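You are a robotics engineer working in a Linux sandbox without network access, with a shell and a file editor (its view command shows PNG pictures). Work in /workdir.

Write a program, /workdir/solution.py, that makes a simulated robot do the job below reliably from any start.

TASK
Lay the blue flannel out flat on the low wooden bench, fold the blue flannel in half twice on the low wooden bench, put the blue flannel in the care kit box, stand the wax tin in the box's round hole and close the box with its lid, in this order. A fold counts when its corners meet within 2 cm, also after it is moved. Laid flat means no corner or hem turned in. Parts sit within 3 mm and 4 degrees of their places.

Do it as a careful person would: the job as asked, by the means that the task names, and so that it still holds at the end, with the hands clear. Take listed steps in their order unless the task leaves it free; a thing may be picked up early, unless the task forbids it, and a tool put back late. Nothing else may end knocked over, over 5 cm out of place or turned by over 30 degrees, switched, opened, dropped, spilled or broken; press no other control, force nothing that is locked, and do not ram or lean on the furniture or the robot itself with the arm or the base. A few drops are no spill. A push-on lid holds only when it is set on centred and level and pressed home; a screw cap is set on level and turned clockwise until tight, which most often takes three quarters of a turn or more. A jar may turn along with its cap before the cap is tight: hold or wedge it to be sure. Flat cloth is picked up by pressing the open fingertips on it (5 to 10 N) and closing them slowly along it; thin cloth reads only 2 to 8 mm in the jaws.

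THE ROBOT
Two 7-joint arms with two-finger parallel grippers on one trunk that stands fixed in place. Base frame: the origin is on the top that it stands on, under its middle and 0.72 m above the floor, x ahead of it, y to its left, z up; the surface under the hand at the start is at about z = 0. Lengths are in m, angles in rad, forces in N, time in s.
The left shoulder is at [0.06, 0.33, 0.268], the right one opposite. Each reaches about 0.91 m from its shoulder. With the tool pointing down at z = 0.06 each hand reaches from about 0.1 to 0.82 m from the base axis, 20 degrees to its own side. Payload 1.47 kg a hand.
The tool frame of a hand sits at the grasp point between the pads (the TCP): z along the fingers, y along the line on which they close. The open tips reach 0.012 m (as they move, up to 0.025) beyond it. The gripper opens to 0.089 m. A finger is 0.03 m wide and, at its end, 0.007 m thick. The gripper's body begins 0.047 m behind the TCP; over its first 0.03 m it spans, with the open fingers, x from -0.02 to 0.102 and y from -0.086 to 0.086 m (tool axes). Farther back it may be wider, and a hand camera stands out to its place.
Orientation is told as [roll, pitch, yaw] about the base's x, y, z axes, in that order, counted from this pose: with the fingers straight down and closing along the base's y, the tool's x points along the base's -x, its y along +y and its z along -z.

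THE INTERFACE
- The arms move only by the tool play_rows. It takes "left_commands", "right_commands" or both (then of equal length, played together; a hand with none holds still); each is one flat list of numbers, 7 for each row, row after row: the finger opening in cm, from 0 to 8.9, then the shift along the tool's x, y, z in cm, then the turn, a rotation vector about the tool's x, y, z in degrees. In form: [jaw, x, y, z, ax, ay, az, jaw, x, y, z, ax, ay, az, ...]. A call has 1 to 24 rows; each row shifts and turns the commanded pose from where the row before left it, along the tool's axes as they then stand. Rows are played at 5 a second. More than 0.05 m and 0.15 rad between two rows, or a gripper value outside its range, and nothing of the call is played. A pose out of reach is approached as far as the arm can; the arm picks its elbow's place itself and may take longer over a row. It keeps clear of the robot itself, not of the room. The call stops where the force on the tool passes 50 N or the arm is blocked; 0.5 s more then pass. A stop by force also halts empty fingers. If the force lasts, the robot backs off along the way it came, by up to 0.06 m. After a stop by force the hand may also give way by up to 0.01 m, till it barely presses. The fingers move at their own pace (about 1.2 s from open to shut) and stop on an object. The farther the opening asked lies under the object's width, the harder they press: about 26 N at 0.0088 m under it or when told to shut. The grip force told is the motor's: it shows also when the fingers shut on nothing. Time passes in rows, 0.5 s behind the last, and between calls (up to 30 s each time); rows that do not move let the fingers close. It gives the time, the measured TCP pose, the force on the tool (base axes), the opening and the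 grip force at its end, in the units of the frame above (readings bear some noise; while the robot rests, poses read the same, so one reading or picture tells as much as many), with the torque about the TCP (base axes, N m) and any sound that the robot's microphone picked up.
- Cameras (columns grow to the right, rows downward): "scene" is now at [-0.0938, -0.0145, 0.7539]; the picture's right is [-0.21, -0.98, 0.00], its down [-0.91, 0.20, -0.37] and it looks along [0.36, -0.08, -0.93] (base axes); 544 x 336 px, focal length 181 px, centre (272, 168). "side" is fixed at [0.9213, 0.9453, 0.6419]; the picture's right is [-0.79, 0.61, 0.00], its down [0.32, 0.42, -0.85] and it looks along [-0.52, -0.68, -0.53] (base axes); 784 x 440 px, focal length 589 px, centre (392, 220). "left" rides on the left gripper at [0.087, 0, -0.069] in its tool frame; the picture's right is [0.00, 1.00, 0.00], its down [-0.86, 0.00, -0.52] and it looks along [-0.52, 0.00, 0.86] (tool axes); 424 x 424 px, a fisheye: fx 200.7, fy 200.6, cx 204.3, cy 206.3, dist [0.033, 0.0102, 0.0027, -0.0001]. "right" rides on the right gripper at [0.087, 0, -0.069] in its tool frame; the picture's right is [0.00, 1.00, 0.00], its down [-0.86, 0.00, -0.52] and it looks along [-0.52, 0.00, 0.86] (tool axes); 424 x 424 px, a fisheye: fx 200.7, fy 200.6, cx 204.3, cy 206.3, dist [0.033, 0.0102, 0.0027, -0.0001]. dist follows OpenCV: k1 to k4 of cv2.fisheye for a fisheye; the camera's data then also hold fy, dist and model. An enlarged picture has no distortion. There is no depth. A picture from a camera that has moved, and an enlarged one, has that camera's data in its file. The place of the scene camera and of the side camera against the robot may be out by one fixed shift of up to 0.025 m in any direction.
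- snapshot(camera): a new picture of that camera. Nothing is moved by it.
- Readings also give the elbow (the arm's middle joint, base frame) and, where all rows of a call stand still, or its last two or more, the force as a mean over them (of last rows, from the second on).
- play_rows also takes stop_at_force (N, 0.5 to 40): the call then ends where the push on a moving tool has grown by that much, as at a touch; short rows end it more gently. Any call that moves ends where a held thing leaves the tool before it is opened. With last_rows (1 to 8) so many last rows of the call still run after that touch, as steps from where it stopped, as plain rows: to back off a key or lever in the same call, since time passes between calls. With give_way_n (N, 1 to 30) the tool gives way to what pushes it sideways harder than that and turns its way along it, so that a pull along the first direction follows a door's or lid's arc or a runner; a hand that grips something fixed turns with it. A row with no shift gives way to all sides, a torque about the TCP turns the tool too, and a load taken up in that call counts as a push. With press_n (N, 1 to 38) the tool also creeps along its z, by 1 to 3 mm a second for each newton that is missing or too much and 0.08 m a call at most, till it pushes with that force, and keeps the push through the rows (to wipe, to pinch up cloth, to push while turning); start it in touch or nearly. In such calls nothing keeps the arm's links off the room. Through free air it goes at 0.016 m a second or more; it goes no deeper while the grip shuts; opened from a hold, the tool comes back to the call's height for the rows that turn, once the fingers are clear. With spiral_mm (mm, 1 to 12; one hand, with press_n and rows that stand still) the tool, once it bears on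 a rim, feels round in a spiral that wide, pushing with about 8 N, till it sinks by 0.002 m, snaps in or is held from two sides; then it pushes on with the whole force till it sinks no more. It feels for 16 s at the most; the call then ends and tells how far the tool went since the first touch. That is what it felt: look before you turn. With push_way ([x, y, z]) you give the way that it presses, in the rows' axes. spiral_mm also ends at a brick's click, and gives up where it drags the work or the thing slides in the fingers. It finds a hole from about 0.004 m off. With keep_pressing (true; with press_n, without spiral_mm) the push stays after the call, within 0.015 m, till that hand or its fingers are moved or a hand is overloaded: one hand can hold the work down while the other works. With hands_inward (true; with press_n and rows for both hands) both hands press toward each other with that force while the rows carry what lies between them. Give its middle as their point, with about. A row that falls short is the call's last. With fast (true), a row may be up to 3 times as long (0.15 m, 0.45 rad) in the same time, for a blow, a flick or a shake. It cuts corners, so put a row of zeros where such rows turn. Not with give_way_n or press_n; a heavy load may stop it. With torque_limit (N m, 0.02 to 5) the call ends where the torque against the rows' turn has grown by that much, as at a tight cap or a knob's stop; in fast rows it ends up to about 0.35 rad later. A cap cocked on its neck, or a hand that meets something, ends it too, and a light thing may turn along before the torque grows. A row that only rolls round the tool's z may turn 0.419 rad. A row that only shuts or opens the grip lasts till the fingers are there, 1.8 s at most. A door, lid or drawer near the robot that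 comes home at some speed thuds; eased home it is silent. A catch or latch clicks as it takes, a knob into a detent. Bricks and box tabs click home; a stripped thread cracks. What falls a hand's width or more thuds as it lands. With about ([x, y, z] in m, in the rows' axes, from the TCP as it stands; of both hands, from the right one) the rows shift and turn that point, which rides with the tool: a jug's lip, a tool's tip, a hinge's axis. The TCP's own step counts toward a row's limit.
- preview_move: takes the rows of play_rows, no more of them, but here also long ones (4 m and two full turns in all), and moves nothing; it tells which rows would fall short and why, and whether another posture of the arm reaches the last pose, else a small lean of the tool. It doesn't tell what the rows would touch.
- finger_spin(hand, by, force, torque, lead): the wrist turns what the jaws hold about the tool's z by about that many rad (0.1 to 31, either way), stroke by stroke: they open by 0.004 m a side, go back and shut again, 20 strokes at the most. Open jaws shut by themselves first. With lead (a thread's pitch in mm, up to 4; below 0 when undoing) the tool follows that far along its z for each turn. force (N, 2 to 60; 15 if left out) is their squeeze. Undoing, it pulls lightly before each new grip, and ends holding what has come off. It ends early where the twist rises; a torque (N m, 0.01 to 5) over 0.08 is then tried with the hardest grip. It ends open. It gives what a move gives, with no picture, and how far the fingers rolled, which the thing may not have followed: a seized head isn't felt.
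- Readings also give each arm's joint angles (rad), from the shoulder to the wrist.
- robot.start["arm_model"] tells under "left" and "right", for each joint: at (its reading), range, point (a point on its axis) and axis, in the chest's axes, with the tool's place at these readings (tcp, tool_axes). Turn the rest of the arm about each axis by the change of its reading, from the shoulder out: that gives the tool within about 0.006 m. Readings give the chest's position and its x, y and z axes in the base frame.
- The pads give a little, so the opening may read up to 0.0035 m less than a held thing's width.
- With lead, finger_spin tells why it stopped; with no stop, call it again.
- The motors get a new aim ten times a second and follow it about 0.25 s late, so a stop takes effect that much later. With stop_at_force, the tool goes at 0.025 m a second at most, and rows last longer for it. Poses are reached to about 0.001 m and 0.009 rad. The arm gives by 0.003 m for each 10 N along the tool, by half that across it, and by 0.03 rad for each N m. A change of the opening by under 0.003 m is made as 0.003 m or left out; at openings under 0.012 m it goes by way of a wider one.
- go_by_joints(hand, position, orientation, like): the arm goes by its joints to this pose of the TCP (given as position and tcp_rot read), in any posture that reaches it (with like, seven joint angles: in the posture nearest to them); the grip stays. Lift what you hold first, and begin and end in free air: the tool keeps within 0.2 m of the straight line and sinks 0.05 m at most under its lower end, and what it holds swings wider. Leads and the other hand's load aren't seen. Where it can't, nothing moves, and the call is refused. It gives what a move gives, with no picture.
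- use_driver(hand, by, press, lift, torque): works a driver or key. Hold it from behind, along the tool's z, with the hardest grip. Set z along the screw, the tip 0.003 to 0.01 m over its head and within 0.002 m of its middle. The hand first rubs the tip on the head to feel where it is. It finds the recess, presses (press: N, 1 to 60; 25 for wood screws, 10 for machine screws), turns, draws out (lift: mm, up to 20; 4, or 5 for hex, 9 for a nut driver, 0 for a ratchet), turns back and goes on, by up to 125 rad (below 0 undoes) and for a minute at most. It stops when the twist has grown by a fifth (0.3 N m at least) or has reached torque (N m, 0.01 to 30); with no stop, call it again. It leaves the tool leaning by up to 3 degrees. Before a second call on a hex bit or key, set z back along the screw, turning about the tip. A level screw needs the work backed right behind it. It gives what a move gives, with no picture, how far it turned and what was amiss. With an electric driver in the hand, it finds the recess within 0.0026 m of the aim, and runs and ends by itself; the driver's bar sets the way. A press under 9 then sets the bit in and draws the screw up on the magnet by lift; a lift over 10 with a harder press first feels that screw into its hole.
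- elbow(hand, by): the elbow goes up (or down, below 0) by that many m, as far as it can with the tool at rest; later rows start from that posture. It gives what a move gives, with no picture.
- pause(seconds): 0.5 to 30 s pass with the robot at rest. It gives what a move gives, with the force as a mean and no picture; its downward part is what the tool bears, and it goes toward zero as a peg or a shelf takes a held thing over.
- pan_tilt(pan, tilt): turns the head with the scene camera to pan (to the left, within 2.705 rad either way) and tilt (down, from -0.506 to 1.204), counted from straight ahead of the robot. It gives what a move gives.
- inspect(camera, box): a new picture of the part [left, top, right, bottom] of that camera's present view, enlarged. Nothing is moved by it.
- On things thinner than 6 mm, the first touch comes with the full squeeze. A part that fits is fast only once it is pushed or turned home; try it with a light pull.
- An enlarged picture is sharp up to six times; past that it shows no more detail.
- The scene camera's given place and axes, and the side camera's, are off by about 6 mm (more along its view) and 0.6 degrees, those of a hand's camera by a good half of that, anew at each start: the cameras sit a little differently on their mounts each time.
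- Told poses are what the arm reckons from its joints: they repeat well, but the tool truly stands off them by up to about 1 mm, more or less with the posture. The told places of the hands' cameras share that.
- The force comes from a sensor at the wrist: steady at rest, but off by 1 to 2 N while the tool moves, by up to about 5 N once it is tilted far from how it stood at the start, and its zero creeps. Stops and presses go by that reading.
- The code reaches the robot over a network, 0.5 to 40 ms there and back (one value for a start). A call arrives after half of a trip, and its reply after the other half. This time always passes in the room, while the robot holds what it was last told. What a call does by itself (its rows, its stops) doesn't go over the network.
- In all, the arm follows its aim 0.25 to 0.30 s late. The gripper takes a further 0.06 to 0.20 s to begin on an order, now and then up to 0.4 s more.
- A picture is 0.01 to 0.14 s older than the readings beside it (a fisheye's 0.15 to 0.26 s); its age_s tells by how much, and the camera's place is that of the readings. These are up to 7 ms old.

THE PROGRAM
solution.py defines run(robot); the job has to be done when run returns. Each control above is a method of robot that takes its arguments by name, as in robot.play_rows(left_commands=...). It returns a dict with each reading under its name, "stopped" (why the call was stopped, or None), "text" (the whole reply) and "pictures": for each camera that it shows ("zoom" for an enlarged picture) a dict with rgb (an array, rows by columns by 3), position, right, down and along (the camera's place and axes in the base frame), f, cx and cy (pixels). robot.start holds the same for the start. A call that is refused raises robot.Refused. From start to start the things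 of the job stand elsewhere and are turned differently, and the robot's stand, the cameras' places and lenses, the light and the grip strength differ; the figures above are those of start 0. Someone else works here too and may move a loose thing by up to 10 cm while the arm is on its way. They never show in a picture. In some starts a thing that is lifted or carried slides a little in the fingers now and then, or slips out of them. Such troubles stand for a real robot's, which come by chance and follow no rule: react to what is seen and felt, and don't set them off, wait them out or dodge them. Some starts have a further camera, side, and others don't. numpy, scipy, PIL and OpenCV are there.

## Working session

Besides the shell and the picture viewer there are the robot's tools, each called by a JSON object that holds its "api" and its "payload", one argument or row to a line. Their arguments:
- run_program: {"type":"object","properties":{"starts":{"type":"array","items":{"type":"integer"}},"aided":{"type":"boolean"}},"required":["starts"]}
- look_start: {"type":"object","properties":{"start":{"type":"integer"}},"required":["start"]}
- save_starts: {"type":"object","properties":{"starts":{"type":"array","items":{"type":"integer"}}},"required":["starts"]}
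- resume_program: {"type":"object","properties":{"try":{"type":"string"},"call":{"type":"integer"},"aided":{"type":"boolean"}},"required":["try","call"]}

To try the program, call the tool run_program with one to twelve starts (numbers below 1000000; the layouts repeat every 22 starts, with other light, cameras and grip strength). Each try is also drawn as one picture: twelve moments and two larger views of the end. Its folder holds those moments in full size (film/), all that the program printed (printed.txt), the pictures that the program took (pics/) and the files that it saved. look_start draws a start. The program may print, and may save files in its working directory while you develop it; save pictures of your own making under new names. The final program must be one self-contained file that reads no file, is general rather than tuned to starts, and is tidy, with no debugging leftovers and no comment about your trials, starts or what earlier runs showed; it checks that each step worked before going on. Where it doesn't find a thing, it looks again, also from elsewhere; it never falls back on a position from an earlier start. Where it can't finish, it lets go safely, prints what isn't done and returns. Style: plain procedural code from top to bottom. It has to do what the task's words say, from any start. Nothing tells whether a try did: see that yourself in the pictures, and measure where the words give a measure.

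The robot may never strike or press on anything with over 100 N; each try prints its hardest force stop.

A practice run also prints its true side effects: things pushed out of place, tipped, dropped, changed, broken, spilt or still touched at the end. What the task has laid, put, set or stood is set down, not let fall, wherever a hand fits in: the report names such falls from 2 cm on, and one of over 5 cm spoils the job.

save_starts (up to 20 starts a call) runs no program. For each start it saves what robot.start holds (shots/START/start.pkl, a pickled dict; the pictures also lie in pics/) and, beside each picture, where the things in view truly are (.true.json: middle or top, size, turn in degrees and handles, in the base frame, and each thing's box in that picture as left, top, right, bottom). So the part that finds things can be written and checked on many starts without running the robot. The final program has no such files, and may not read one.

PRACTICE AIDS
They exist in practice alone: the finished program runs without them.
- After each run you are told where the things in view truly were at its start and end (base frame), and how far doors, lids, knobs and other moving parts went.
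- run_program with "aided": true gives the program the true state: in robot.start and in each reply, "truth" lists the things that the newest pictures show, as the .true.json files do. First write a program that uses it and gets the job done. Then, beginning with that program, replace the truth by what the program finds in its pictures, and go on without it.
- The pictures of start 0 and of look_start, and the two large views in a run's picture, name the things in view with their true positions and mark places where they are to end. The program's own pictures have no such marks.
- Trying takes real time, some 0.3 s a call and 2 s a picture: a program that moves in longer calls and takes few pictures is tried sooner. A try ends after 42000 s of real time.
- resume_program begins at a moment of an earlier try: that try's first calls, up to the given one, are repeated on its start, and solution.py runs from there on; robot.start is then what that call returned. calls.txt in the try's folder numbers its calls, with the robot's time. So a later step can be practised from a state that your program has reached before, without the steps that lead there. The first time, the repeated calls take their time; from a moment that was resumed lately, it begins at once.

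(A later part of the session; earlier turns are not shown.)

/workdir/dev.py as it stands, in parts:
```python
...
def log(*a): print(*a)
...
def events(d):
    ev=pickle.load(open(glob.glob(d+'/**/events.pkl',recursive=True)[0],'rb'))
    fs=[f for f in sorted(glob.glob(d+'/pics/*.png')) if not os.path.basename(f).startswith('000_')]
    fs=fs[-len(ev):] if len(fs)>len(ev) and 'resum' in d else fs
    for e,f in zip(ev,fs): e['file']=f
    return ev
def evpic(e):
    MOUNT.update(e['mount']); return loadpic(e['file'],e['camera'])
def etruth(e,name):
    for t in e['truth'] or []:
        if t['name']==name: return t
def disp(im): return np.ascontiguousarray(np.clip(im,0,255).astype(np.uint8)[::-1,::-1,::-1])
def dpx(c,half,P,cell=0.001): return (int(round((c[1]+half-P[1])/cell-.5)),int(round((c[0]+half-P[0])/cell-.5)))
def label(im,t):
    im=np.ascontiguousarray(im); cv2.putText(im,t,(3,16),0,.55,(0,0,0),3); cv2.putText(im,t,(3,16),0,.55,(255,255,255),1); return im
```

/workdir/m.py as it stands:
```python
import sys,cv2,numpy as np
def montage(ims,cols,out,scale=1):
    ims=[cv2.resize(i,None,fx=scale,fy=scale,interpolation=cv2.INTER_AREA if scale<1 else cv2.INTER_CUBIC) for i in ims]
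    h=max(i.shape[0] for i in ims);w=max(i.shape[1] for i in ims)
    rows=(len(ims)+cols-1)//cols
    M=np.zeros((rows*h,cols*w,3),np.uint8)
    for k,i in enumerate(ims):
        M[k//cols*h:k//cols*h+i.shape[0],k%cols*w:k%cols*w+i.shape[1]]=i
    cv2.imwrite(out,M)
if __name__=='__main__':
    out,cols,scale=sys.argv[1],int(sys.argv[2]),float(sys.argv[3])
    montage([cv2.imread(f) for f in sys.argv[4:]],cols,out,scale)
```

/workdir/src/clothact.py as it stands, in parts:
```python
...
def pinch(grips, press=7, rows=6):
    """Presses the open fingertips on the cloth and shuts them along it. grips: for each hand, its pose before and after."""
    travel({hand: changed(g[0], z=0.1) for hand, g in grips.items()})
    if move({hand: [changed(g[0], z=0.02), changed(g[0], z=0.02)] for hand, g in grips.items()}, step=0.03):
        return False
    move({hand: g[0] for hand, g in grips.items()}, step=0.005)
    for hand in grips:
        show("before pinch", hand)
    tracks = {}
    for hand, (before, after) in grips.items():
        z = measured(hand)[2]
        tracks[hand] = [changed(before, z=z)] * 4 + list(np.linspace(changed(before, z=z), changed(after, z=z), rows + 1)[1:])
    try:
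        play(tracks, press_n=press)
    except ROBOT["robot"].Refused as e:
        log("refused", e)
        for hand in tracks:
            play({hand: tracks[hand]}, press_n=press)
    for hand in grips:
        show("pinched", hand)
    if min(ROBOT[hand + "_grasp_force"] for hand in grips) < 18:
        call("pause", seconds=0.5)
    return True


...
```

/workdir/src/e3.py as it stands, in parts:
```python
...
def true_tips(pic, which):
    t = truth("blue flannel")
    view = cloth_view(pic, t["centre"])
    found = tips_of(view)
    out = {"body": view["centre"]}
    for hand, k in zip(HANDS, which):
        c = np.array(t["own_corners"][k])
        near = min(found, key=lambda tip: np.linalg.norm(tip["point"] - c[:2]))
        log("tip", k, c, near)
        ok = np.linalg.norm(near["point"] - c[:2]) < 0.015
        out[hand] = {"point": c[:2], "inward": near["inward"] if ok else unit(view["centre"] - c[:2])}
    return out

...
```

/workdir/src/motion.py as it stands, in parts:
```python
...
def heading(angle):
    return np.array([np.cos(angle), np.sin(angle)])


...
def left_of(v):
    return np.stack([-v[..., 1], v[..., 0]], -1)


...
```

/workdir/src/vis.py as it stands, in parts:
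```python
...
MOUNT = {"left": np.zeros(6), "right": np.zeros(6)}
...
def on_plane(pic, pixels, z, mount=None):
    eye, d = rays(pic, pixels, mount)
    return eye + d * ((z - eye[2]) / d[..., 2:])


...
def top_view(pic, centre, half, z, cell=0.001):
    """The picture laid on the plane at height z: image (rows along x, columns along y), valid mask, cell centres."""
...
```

View /workdir/runs/006_start13/film.png

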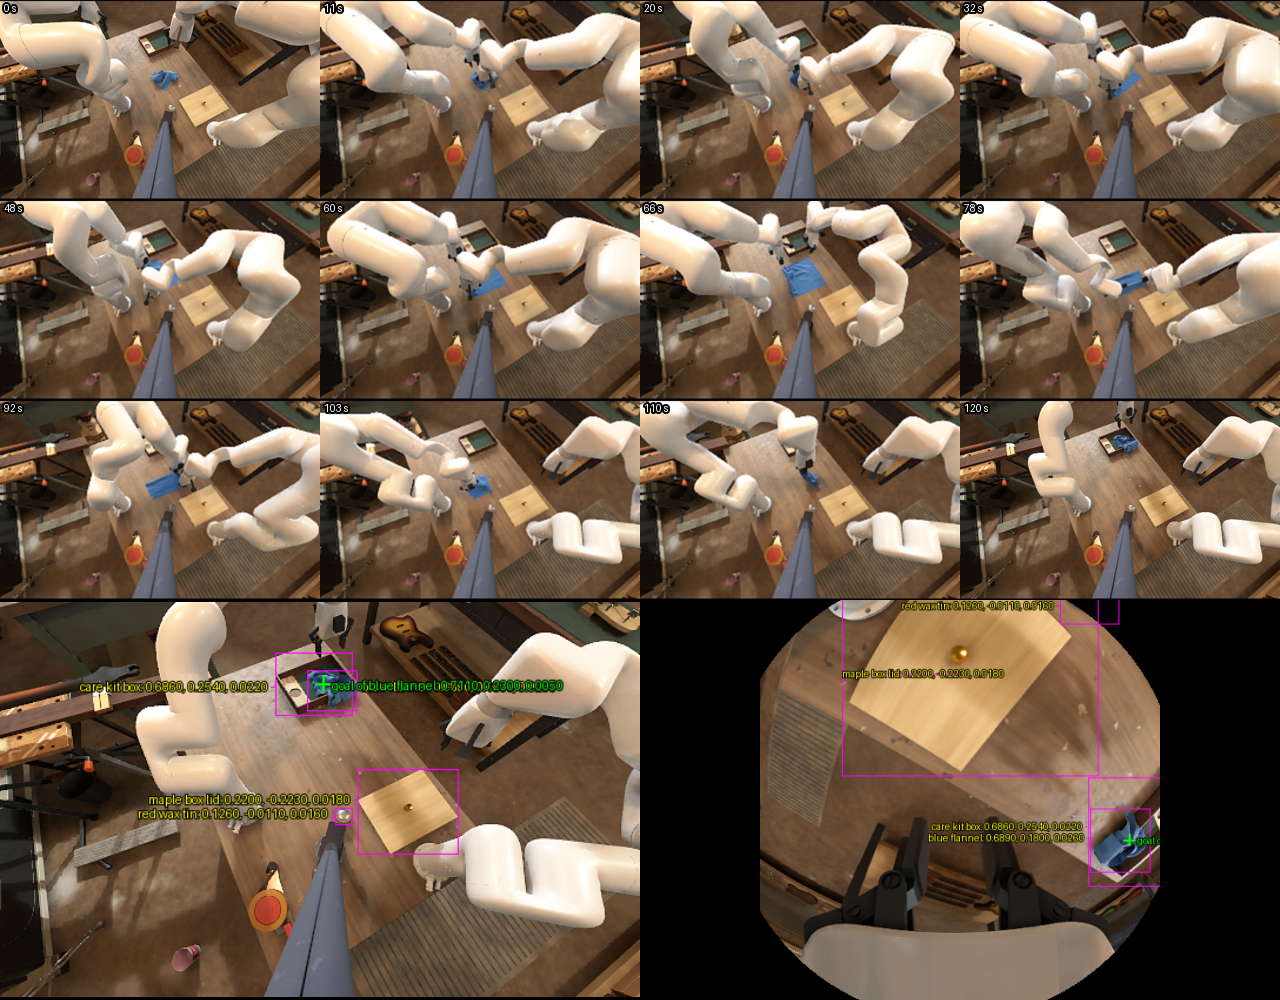

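```bash
cd /workdir && for i in 0 1 2 3 4 5 7 8 10 11 12 13; do echo "== $i $(head -1 runs/006_start$i/log.txt | cut -c15-80)"; grep -E "pinched|span|stopped" runs/006_start$i/log.txt | sed -E 's/\[ *([0-9.]+) +[0-9]+\]/\1/; s/ q \[.*//; s/\[ *[-0-9.]+ +[-0-9.]+ +([-0-9.]+) [^]]*\] F \[[-0-9.]+, [-0-9.]+, ([-0-9.]+)\]/z \1 F \2/; s/pinched //' | cut -c1-70 | tr '\n' ';' ; echo; done
```

```text
== 0  0 {'inset': 0.012, 'heap_w': 0.03, 'splay': 0.78} (0.025, 0.004, 
22.8 left z 0.0016 F 6.8 w 0.0026 25.5;22.8 right z 0.0011 F 6.8 w 0.0 20.7;31.5 span 0.41391669856221114;
== 1  1 {'inset': 0.018, 'heap_w': 0.03, 'splay': 0.78} (0.03, -0.005, 
23.6 left z 0.0014 F 8.2 w 0.0019 26.1;23.6 right z 0.0021 F 6.5 w 0.0016 25.5;28.9 stopped stopped in row 5 (left hand): the force on the tool chang;28.9 span 0.2380000253502894;54.6 left z 0.0012 F 6.0 w 0.0026 26.3;54.6 right z 0.0014 F 6.5 w 0.0013 26.0;57.0 stopped stopped in row 9 (right hand): the held thing left the to;66.8 span 0.41410558637784006;
== 2  2 {'inset': 0.012, 'heap_w': 0.04, 'splay': 0.78} (0.04, 0.004, 0
19.3 left z 0.0024 F 6.4 w 0.0024 26.8;19.3 right z 0.001 F 6.1 w 0.0018 27.6;25.8 stopped stopped in row 8 (right hand): the held thing left the to;25.8 span 0.29149363053145416;
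== 3  3 {'inset': 0.018, 'heap_w': 0.04, 'splay': 0.78} (0.025, 0.004, 
23.3 left z 0.0015 F 6.8 w 0.0024 26.3;23.3 right z 0.0021 F 6.9 w 0.0079 3.6;25.5 stopped stopped in row 3 (right hand): the held thing left the to;39.8 span 0.40571032731249035;
== 4  4 {'inset': 0.012, 'heap_w': 0.03, 'splay': 0.78} (0.03, -0.005, 
22.9 left z 0.0012 F 6.4 w 0.002 27.8;22.9 right z 0.001 F 6.8 w 0.0 22.3;31.1 span 0.4137744353164747;45.8 left z 0.0666 F 0.2 w 0.0304 0.0;45.8 right z 0.0845 F 0.3 w 0.0287 0.0;69.7 span 0.41482507865372537;73.1 stopped stopped in row 15 (left hand): the force on the tool pass;75.4 stopped stopped in row 3 (left hand): the held thing left the too;
== 5  5 {'inset': 0.018, 'heap_w': 0.03, 'splay': 0.78} (0.04, 0.004, 0
27.1 left z 0.0013 F 6.7 w 0.0019 28.3;27.1 right z 0.0018 F 6.9 w 0.0035 3.3;33.2 stopped stopped in row 5 (left hand): the force on the tool chang;33.2 span 0.23471875833005482;59.8 left z 0.0013 F 8.9 w 0.0019 28.1;59.8 right z 0.0025 F 6.1 w 0.0038 4.7;65.3 stopped stopped in row 2 (left hand): the force on the tool chang;65.3 span 0.237654909003912;82.2 left z 0.0013 F 6.0 w 0.0026 27.8;82.2 right z 0.0008 F 5.2 w 0.0 23.0;100.9 left z 0.0011 F 5.1 w 0.0 22.3;100.9 right z 0.0031 F 8.5 w 0.0077 24.3;118.7 left z 0.003 F 6.2 w 0.0019 21.7;
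== 7  6 {'inset': 0.012, 'heap_w': 0.04, 'splay': 0.3} (0.025, 0.004, 0
17.6 left z 0.001 F 7.1 w 0.0023 26.7;17.6 right z 0.0013 F 6.5 w 0.002 23.2;23.7 stopped stopped in row 7 (left hand): the force on the tool chang;23.7 span 0.2689127259196519;41.7 left z -0.0003 F 9.2 w 0.0026 26.4;41.7 right z 0.0012 F 6.5 w 0.0023 21.3;46.9 stopped stopped in row 2 (left hand): the force on the tool chang;46.9 span 0.2660795396870289;65.1 left z 0.0032 F 0.2 w 0.0248 0.0;65.1 right z 0.0528 F 0.2 w 0.0264 0.0;
== 8  7 {'inset': 0.018, 'heap_w': 0.04, 'splay': 0.3} (0.03, -0.005, 0
23.3 left z 0.0005 F 7.2 w 0.0027 21.2;23.3 right z 0.0008 F 6.4 w 0.0 8.5;33.0 span 0.4130099437138192;48.1 left z 0.0591 F -0.2 w 0.0396 0.1;48.1 right z 0.0783 F 0.0 w 0.0408 0.0;72.8 span 0.4160226112237194;76.2 stopped stopped in row 15 (left hand): the force on the tool pass;
== 10  8 {'inset': 0.012, 'heap_w': 0.03, 'splay': 0.3} (0.04, 0.004, 0.
20.2 left z 0.0006 F 6.3 w 0.0016 27.9;20.2 right z 0.0014 F 9.0 w 0.0 22.0;27.8 span 0.41313292141327856;
== 11  9 {'inset': 0.018, 'heap_w': 0.03, 'splay': 0.3} (0.025, 0.004, 0
24.4 left z 0.0011 F 6.3 w 0.002 27.7;24.4 right z 0.001 F 7.8 w 0.0013 28.2;29.8 stopped stopped in row 7 (right hand): the held thing left the to;29.8 span 0.285631326128619;
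== 12  10 {'inset': 0.012, 'heap_w': 0.04, 'splay': 0.3} (0.03, -0.005, 
19.7 left z 0.0013 F 7.5 w 0.0029 25.3;19.7 right z 0.0012 F 9.1 w 0.002 25.0;24.7 stopped stopped in row 4 (right hand): the force on the tool chan;24.7 span 0.25255378687267177;47.3 left z 0.003 F 6.7 w 0.0076 9.8;47.3 right z 0.0011 F 8.4 w 0.0023 24.6;52.8 stopped stopped in row 2 (left hand): the held thing left the too;52.8 span 0.2919556389690991;70.1 left z 0.0024 F 4.1 w 0.0 2.6;70.1 right z 0.0094 F 4.0 w 0.0 20.6;
== 13  11 {'inset': 0.018, 'heap_w': 0.04, 'splay': 0.3} (0.04, 0.004, 0
19.8 left z 0.0028 F 6.8 w 0.002 28.3;19.8 right z 0.0011 F 7.0 w 0.002 28.2;25.5 stopped stopped in row 6 (right hand): the force on the tool chan;25.5 span 0.2552719671424683;48.5 left z 0.0023 F 6.6 w 0.006 4.3;48.5 right z 0.0009 F 5.9 w 0.0023 28.6;53.9 stopped stopped in row 2 (right hand): the force on the tool chan;53.9 span 0.2609806099727006;71.5 left z 0.0014 F 6.8 w 0.0032 11.2;71.5 right z 0.0011 F 5.2 w 0.0023 27.6;90.5 left z 0.0017 F 7.6 w 0.01 26.4;90.5 right z 0.0011 F 6.0 w 0.0029 11.4;106.4 left z 0.0036 F 9.6 w 0.0048 17.6;
```

```bash
cd /workdir && cat > ov.py <<'E'
# overhead views of tagged left pictures: ov.py out tagregex cols scale rundirs...
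import re
exec(open('/workdir/dev.py').read())
out,rx,cols,sc=sys.argv[1:5]; ims=[]
half=float(os.environ.get('HALF',0.24))
for d in sys.argv[5:]:
    for e in events(d):
        if not re.search(rx,e['tag']): continue
        p=evpic(e)
        if e['camera'] in('left','right') and p.get('model')=='fisheye':
            t=etruth(e,'blue flannel'); c=t['centre'] if t else on_plane(p,np.array([p['cx'],p['cy']-90.]),0)
            im,valid,_=top_view(p,c,half,0.002); im=disp(im*1.25)
            if t:
                for k,q in enumerate(t['own_corners']): cv2.circle(im,dpx(c,half,q),2,(0,0,255),-1); cv2.putText(im,str(k),dpx(c,half,q),0,.5,(0,255,255),1)
        else: im=cv2.resize(p['rgb'][...,::-1],None,fx=2000*half/p['rgb'].shape[1],fy=2000*half/p['rgb'].shape[1],interpolation=cv2.INTER_AREA)
        ims.append(label(im,d.split('start')[-1]+' '+e['tag']+' %.0f'%e['clock']))
montage(ims,int(cols),out,float(sc))
E
python3 ov.py v/a.png '^flat|^fold[12]|boxed' 5 0.75 runs/006_start{1,5,7,12,13}
```

```text
(no output)
```

View /workdir/v/a.png

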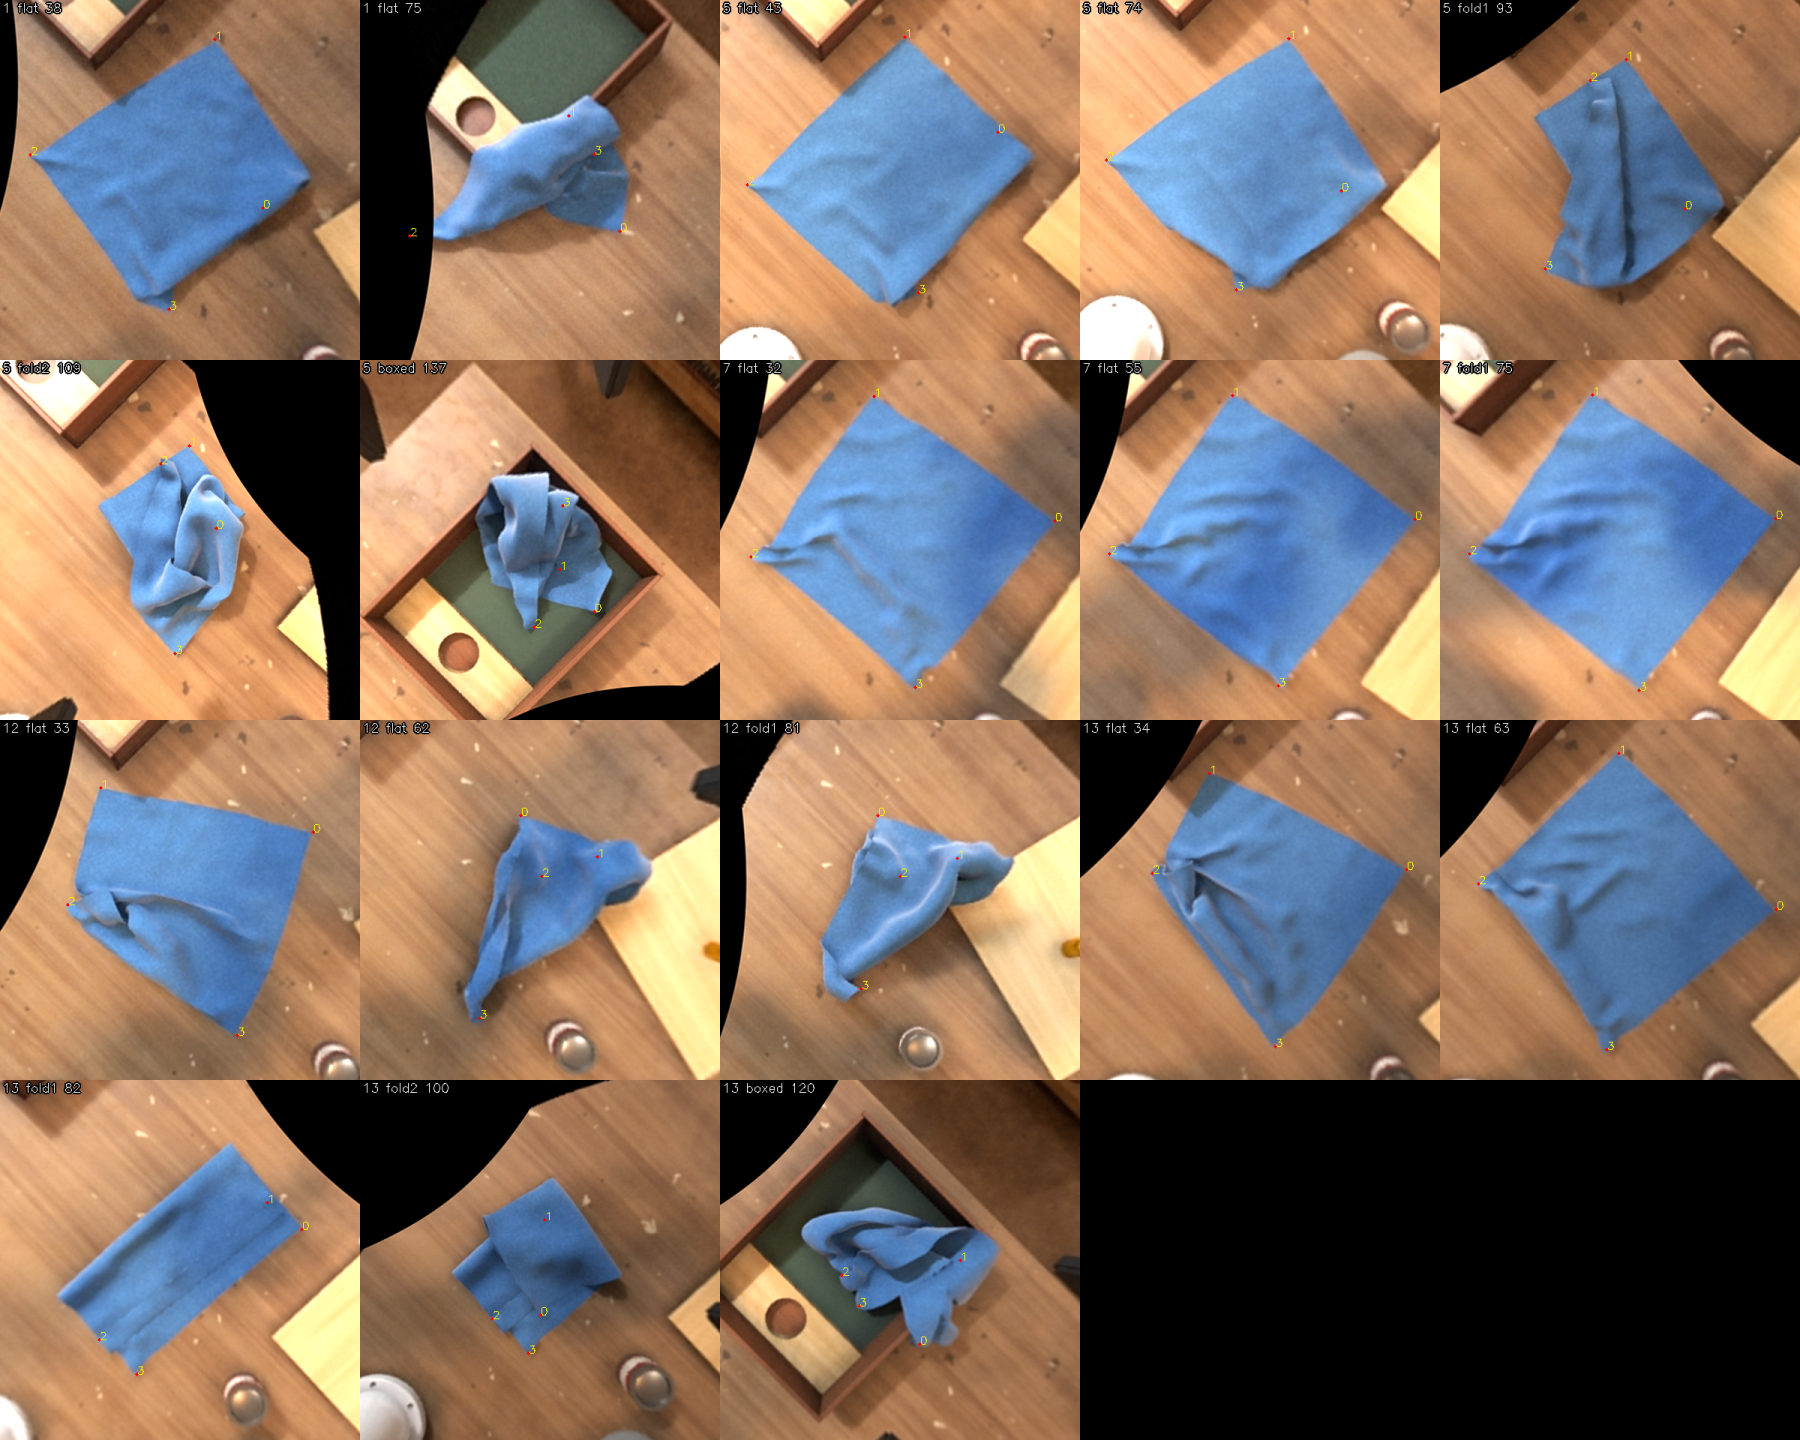

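```bash
cd /workdir && cat > /tmp/hp.py <<'E'
exec(open('/workdir/dev.py').read())
ims=[]
for i in (0,1,2,3,4,5,7,8,10,11,12,13):
    ev=events(f'runs/006_start{i}')
    L=[l for l in open(f'runs/006_start{i}/log.txt') if 'before pinch' in l][:2]
    e=ev[2]; p=evpic(ev[4]) ; p=evpic(e); MOUNT.update(ev[4]['mount'])
    t=etruth(e,'blue flannel'); c=t['centre']; half=.14;cell=.0006
    im=disp(top_view(p,c,half,0.002,cell)[0]*1.2)
    for k,q in enumerate(t['own_corners']): cv2.circle(im,dpx(c,half,q,cell),2,(0,0,255),-1); cv2.putText(im,'%d z%d'%(k,q[2]*1000),dpx(c,half,q,cell),0,.45,(0,255,255),1)
    for l in L:
        q=np.array(l.split('[')[2].split(']')[0].split(),float)
        for s in (1,-1):
            a=q[:2]+s*left_of(heading(q[3]))*(q[6]/2+.002); cv2.line(im,dpx(c,half,a+heading(q[3])*.012,cell),dpx(c,half,a-heading(q[3])*.012,cell),(0,0,0),2)
    ims.append(label(im,str(i)))
montage(ims,4,'v/a.png',1)
E
python3 /tmp/hp.py; for i in 0 1 2 3 4 5 7 8 10 11 12 13; do ls runs/006_start$i/pics/000_side.png 2>/dev/null; done
```

```text
runs/006_start0/pics/000_side.png
runs/006_start1/pics/000_side.png
runs/006_start2/pics/000_side.png
runs/006_start3/pics/000_side.png
runs/006_start4/pics/000_side.png
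runs/006_start5/pics/000_side.png
runs/006_start7/pics/000_side.png
runs/006_start8/pics/000_side.png
runs/006_start10/pics/000_side.png
runs/006_start11/pics/000_side.png
runs/006_start12/pics/000_side.png
runs/006_start13/pics/000_side.png
```

View /workdir/v/a.png

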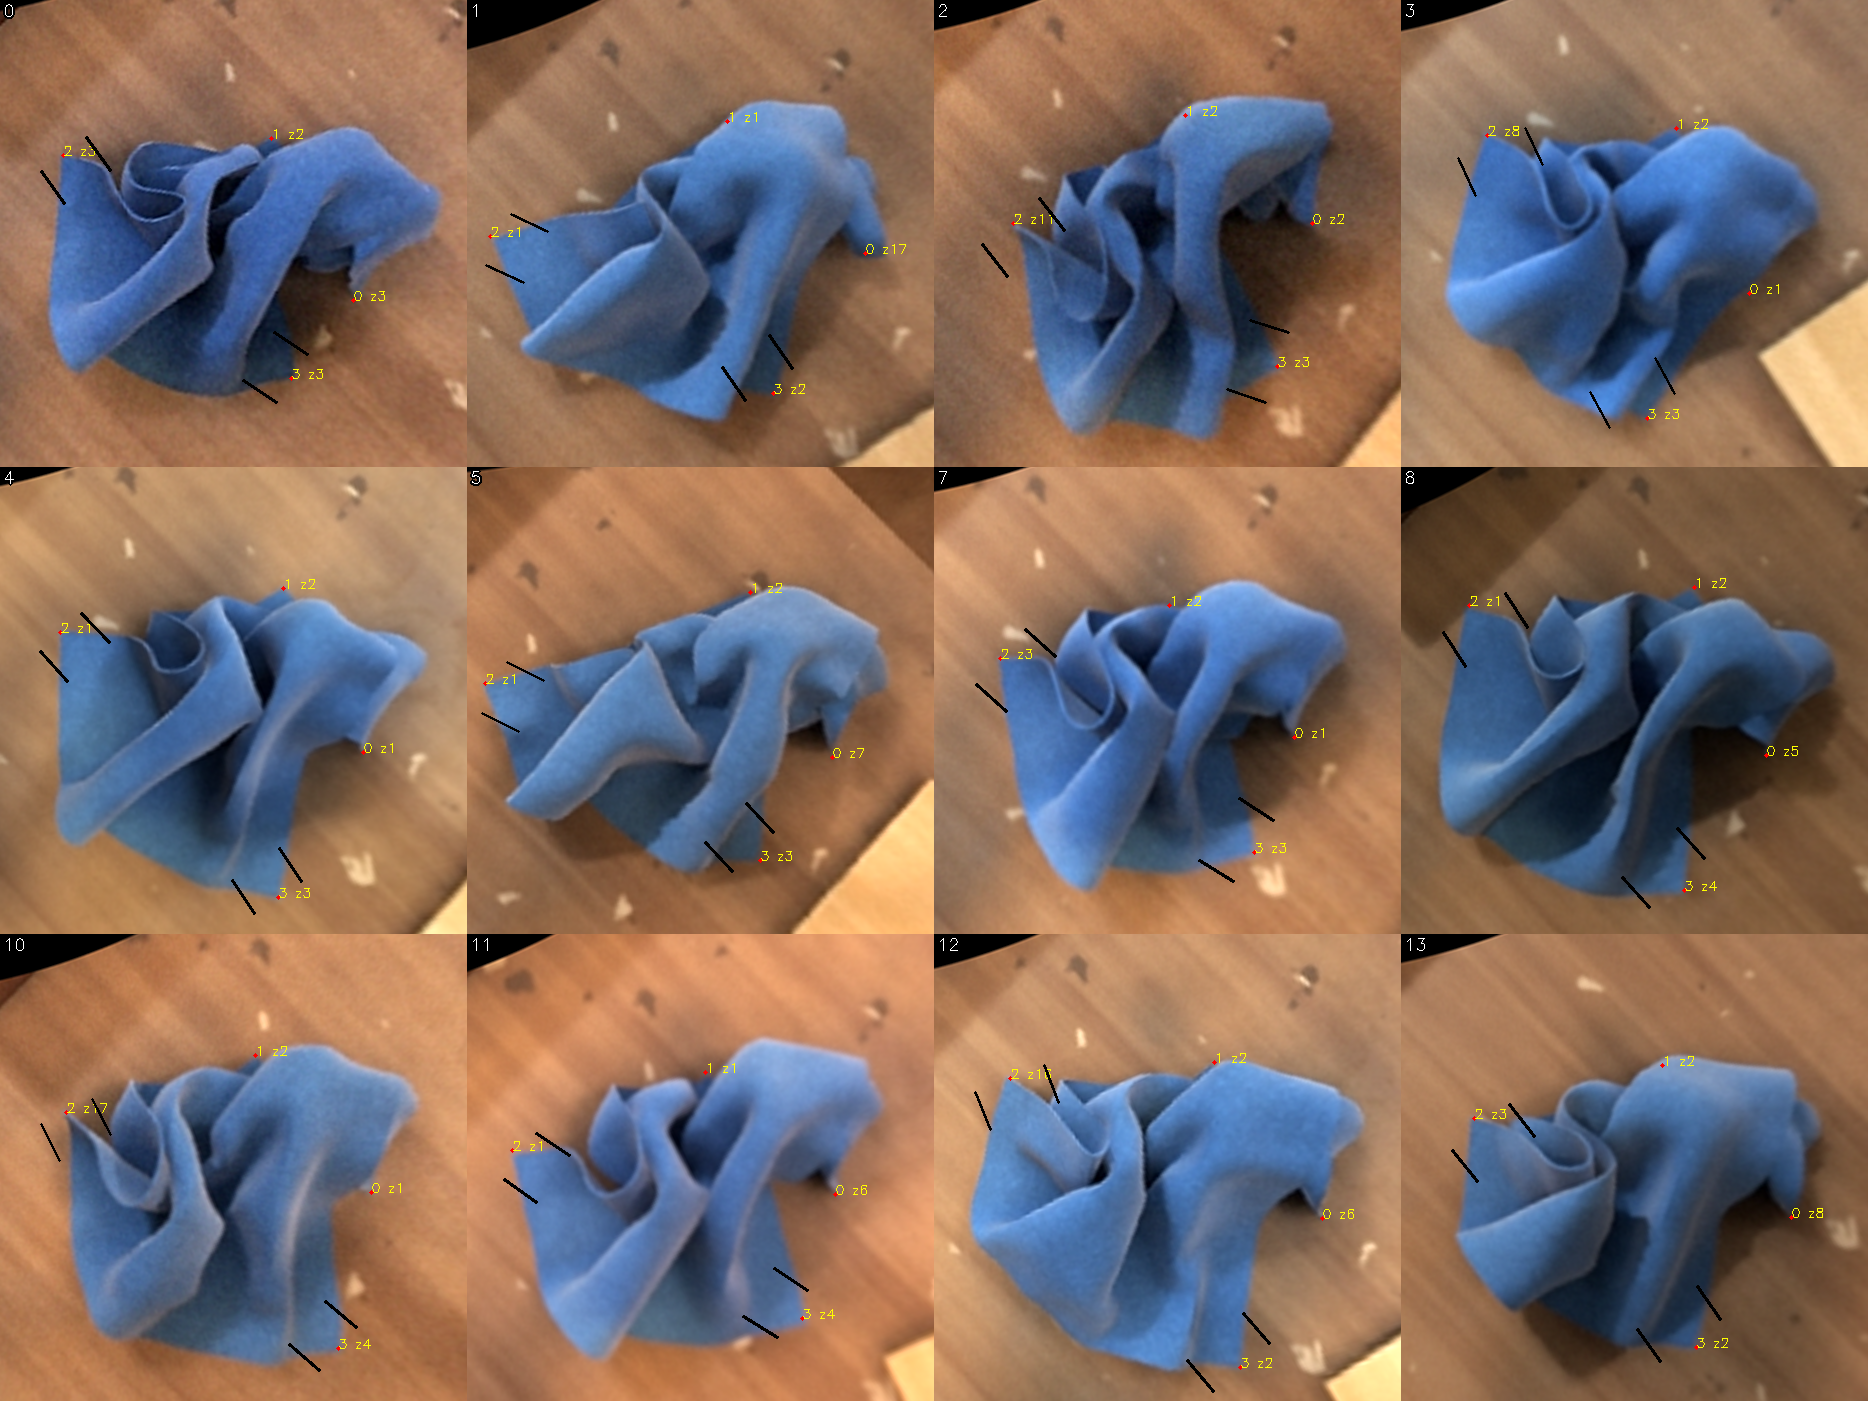

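```bash
cd /workdir && HALF=0.3 python3 ov.py v/a.png 'fold |hanging|in box|over box|laid|taut' 3 1 runs/006_start13; grep -E "true" runs/006_start13/log.txt | sed -E 's/corners.*true/ true/' | cut -c1-170 | tail -14
```

```text
[  62.8   591] flat  true [[0.35, -0.083, 0.001], [0.558, 0.126, 0.002], [0.384, 0.313, 0.001], [0.163, 0.142, 0.007]] 0.88 0.029
[  74.5   663] fold top true [[0.355, -0.083, 0.001], [0.473, 0.043, 0.07], [0.284, 0.247, 0.074], [0.161, 0.139, 0.009]] 0.093 0.61
[  78.1   706] fold landed true [[0.353, -0.084, 0.001], [0.387, -0.039, 0.005], [0.192, 0.179, 0.006], [0.158, 0.137, 0.009]] 0.019 0.5
[  80.4   724] fold free true [[0.345, -0.089, 0.001], [0.381, -0.042, 0.009], [0.197, 0.181, 0.005], [0.152, 0.131, 0.008]] 0.015 0.5
[  82.2   729] fold1  true [[0.345, -0.089, 0.001], [0.381, -0.042, 0.009], [0.197, 0.181, 0.005], [0.152, 0.131, 0.008]] 0.5 0.015
[  93.7   802] fold top true [[0.264, 0.002, 0.084], [0.335, 0.085, 0.003], [0.199, 0.181, 0.005], [0.154, 0.132, 0.009]] 0.099 0.33
[  95.4   814] fold landed true [[0.246, 0.024, 0.085], [0.333, 0.11, 0.004], [0.199, 0.181, 0.005], [0.154, 0.132, 0.008]] 0.102 0.3
[  97.9   829] fold free true [[0.205, 0.116, 0.015], [0.332, 0.11, 0.004], [0.199, 0.181, 0.006], [0.154, 0.132, 0.008]] 0.027 0.31
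[  99.9   833] fold2  true [[0.205, 0.116, 0.015], [0.332, 0.11, 0.004], [0.199, 0.181, 0.006], [0.154, 0.132, 0.008]] 0.31 0.027
[ 109.7   884] hanging true [[0.301, 0.002, 0.009], [0.407, 0.026, 0.014], [0.279, 0.086, 0.174], [0.251, 0.048, 0.191]] 0.199 0.21
[ 113.2   916] over box true [[0.569, 0.151, 0.007], [0.666, 0.096, 0.001], [0.764, 0.163, 0.174], [0.721, 0.16, 0.176]] 0.192 0.24
[ 116.3   943] in box true [[0.577, 0.154, 0.001], [0.69, 0.099, 0.003], [0.677, 0.247, 0.014], [0.634, 0.237, 0.029]] 0.064 0.26
[ 118.6   956] in box free true [[0.577, 0.154, 0.001], [0.689, 0.099, 0.003], [0.668, 0.257, 0.013], [0.627, 0.234, 0.008]] 0.059 0.28
[ 120.0   959] boxed  true [[0.577, 0.154, 0.001], [0.689, 0.099, 0.003], [0.668, 0.257, 0.013], [0.627, 0.234, 0.008]] 0.28 0.059
```

View /workdir/v/a.png

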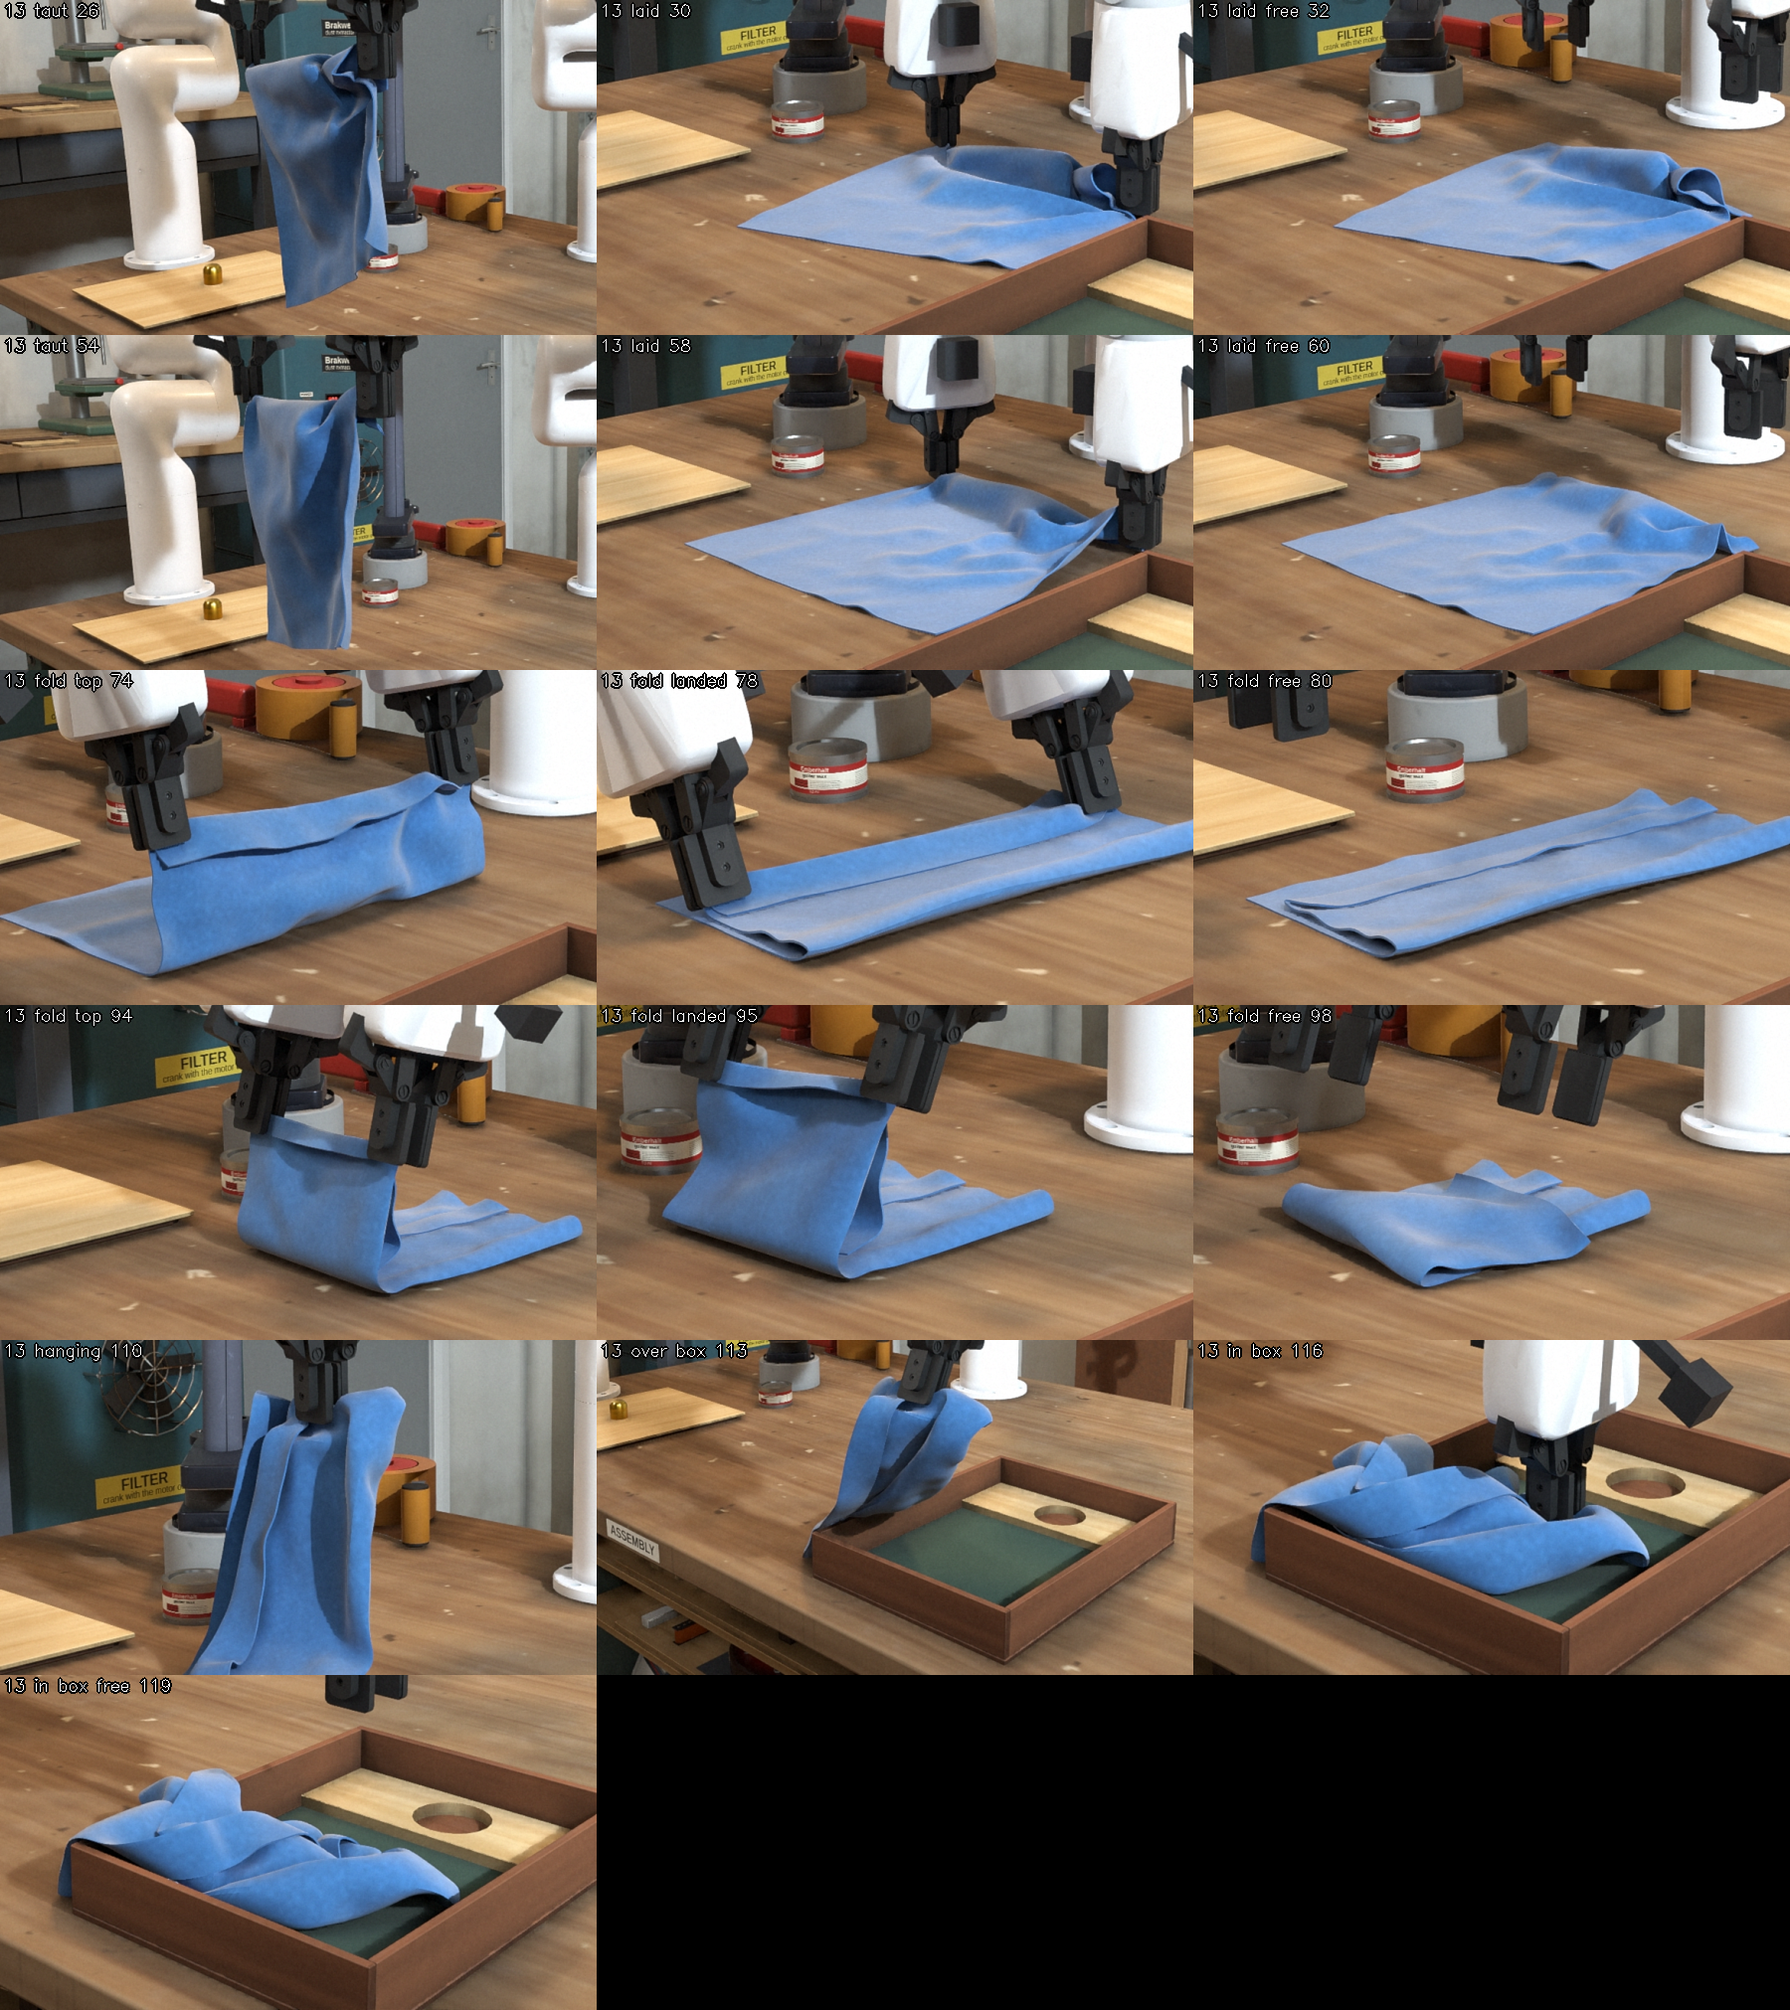

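```bash
cd /workdir && sed -n '55,66p' runs/006_start13/calls.txt | cut -c1-400; grep -A0 -E "carried|landed |gap" runs/006_start13/log.txt | grep -v true | cut -c1-220 | tail -5;  grep -E "before pinch|gap" runs/006_start7/log.txt | cut -c1-220 | tail -3; sed -n '28,30p' runs/006_start0/calls.txt | cut -c1-400
```

```text
55 86.9 s play_rows
56 88.0 s play_rows
57 90.5 s play_rows
58 91.6 s pause
59 93.7 s play_rows
60 93.7 s inspect
61 95.4 s play_rows
62 95.5 s inspect
63 96.7 s play_rows
64 97.9 s play_rows
65 98.0 s inspect
66 99.9 s play_rows
[  93.7   801] carried left [ 0.3704  0.1031  0.0869 -2.4336 -0.1904 -0.1697  0.    ] F [0.1, -0.1, 0.0] w 0.0104 27.4 q [1.269, -0.304, -0.726, 2.749, -0.328, 0.396, 1.538]
[  93.7   801] carried right [ 0.2696  0.0065  0.0836  0.7087 -0.2059 -0.1792  0.    ] F [0.5, 0.6, -0.2] w 0.0029 11.6 q [2.911, -0.206, -1.745, 2.351, -0.553, 0.962, -2.307]
--
[  95.4   813] landed left [ 0.3418  0.1365  0.0913 -2.432  -0.2986 -0.2632  0.    ] F [0.1, -0.2, 0.0] w 0.0104 27.5 q [1.269, -0.668, -0.988, 2.941, -0.991, 0.408, 1.894]
[  95.4   813] landed right [ 0.2513  0.0291  0.0846  0.7127 -0.2743 -0.2317  0.    ] F [0.5, 0.2, -0.6] w 0.0029 11.2 q [3.063, -0.867, -1.595, 2.18, -1.079, 1.52, -1.861]
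[  55.0   397] gap 0.07484953241281131 [np.float64(3.375418152146226), np.float64(2.1212440548846176)]
[  64.4   426] before pinch left [ 0.3532  0.2714  0.0059 -3.7832 -0.0016  0.0012  0.025 ] F [-0.1, -0.1, 0.3] w 0.0248 0.1 q [-1.602, 0.824, 1.602, 2.751, -1.203, 0.902, 0.387]
[  64.4   426] before pinch right [ 0.5587  0.0806  0.0524 -3.6952  0.0232 -0.012   0.025 ] F [0.1, 0.1, 0.3] w 0.0264 0.0 q [3.065, -1.41, -1.62, 1.337, -1.407, 1.536, 1.808]
28 49.7 s play_rows
```

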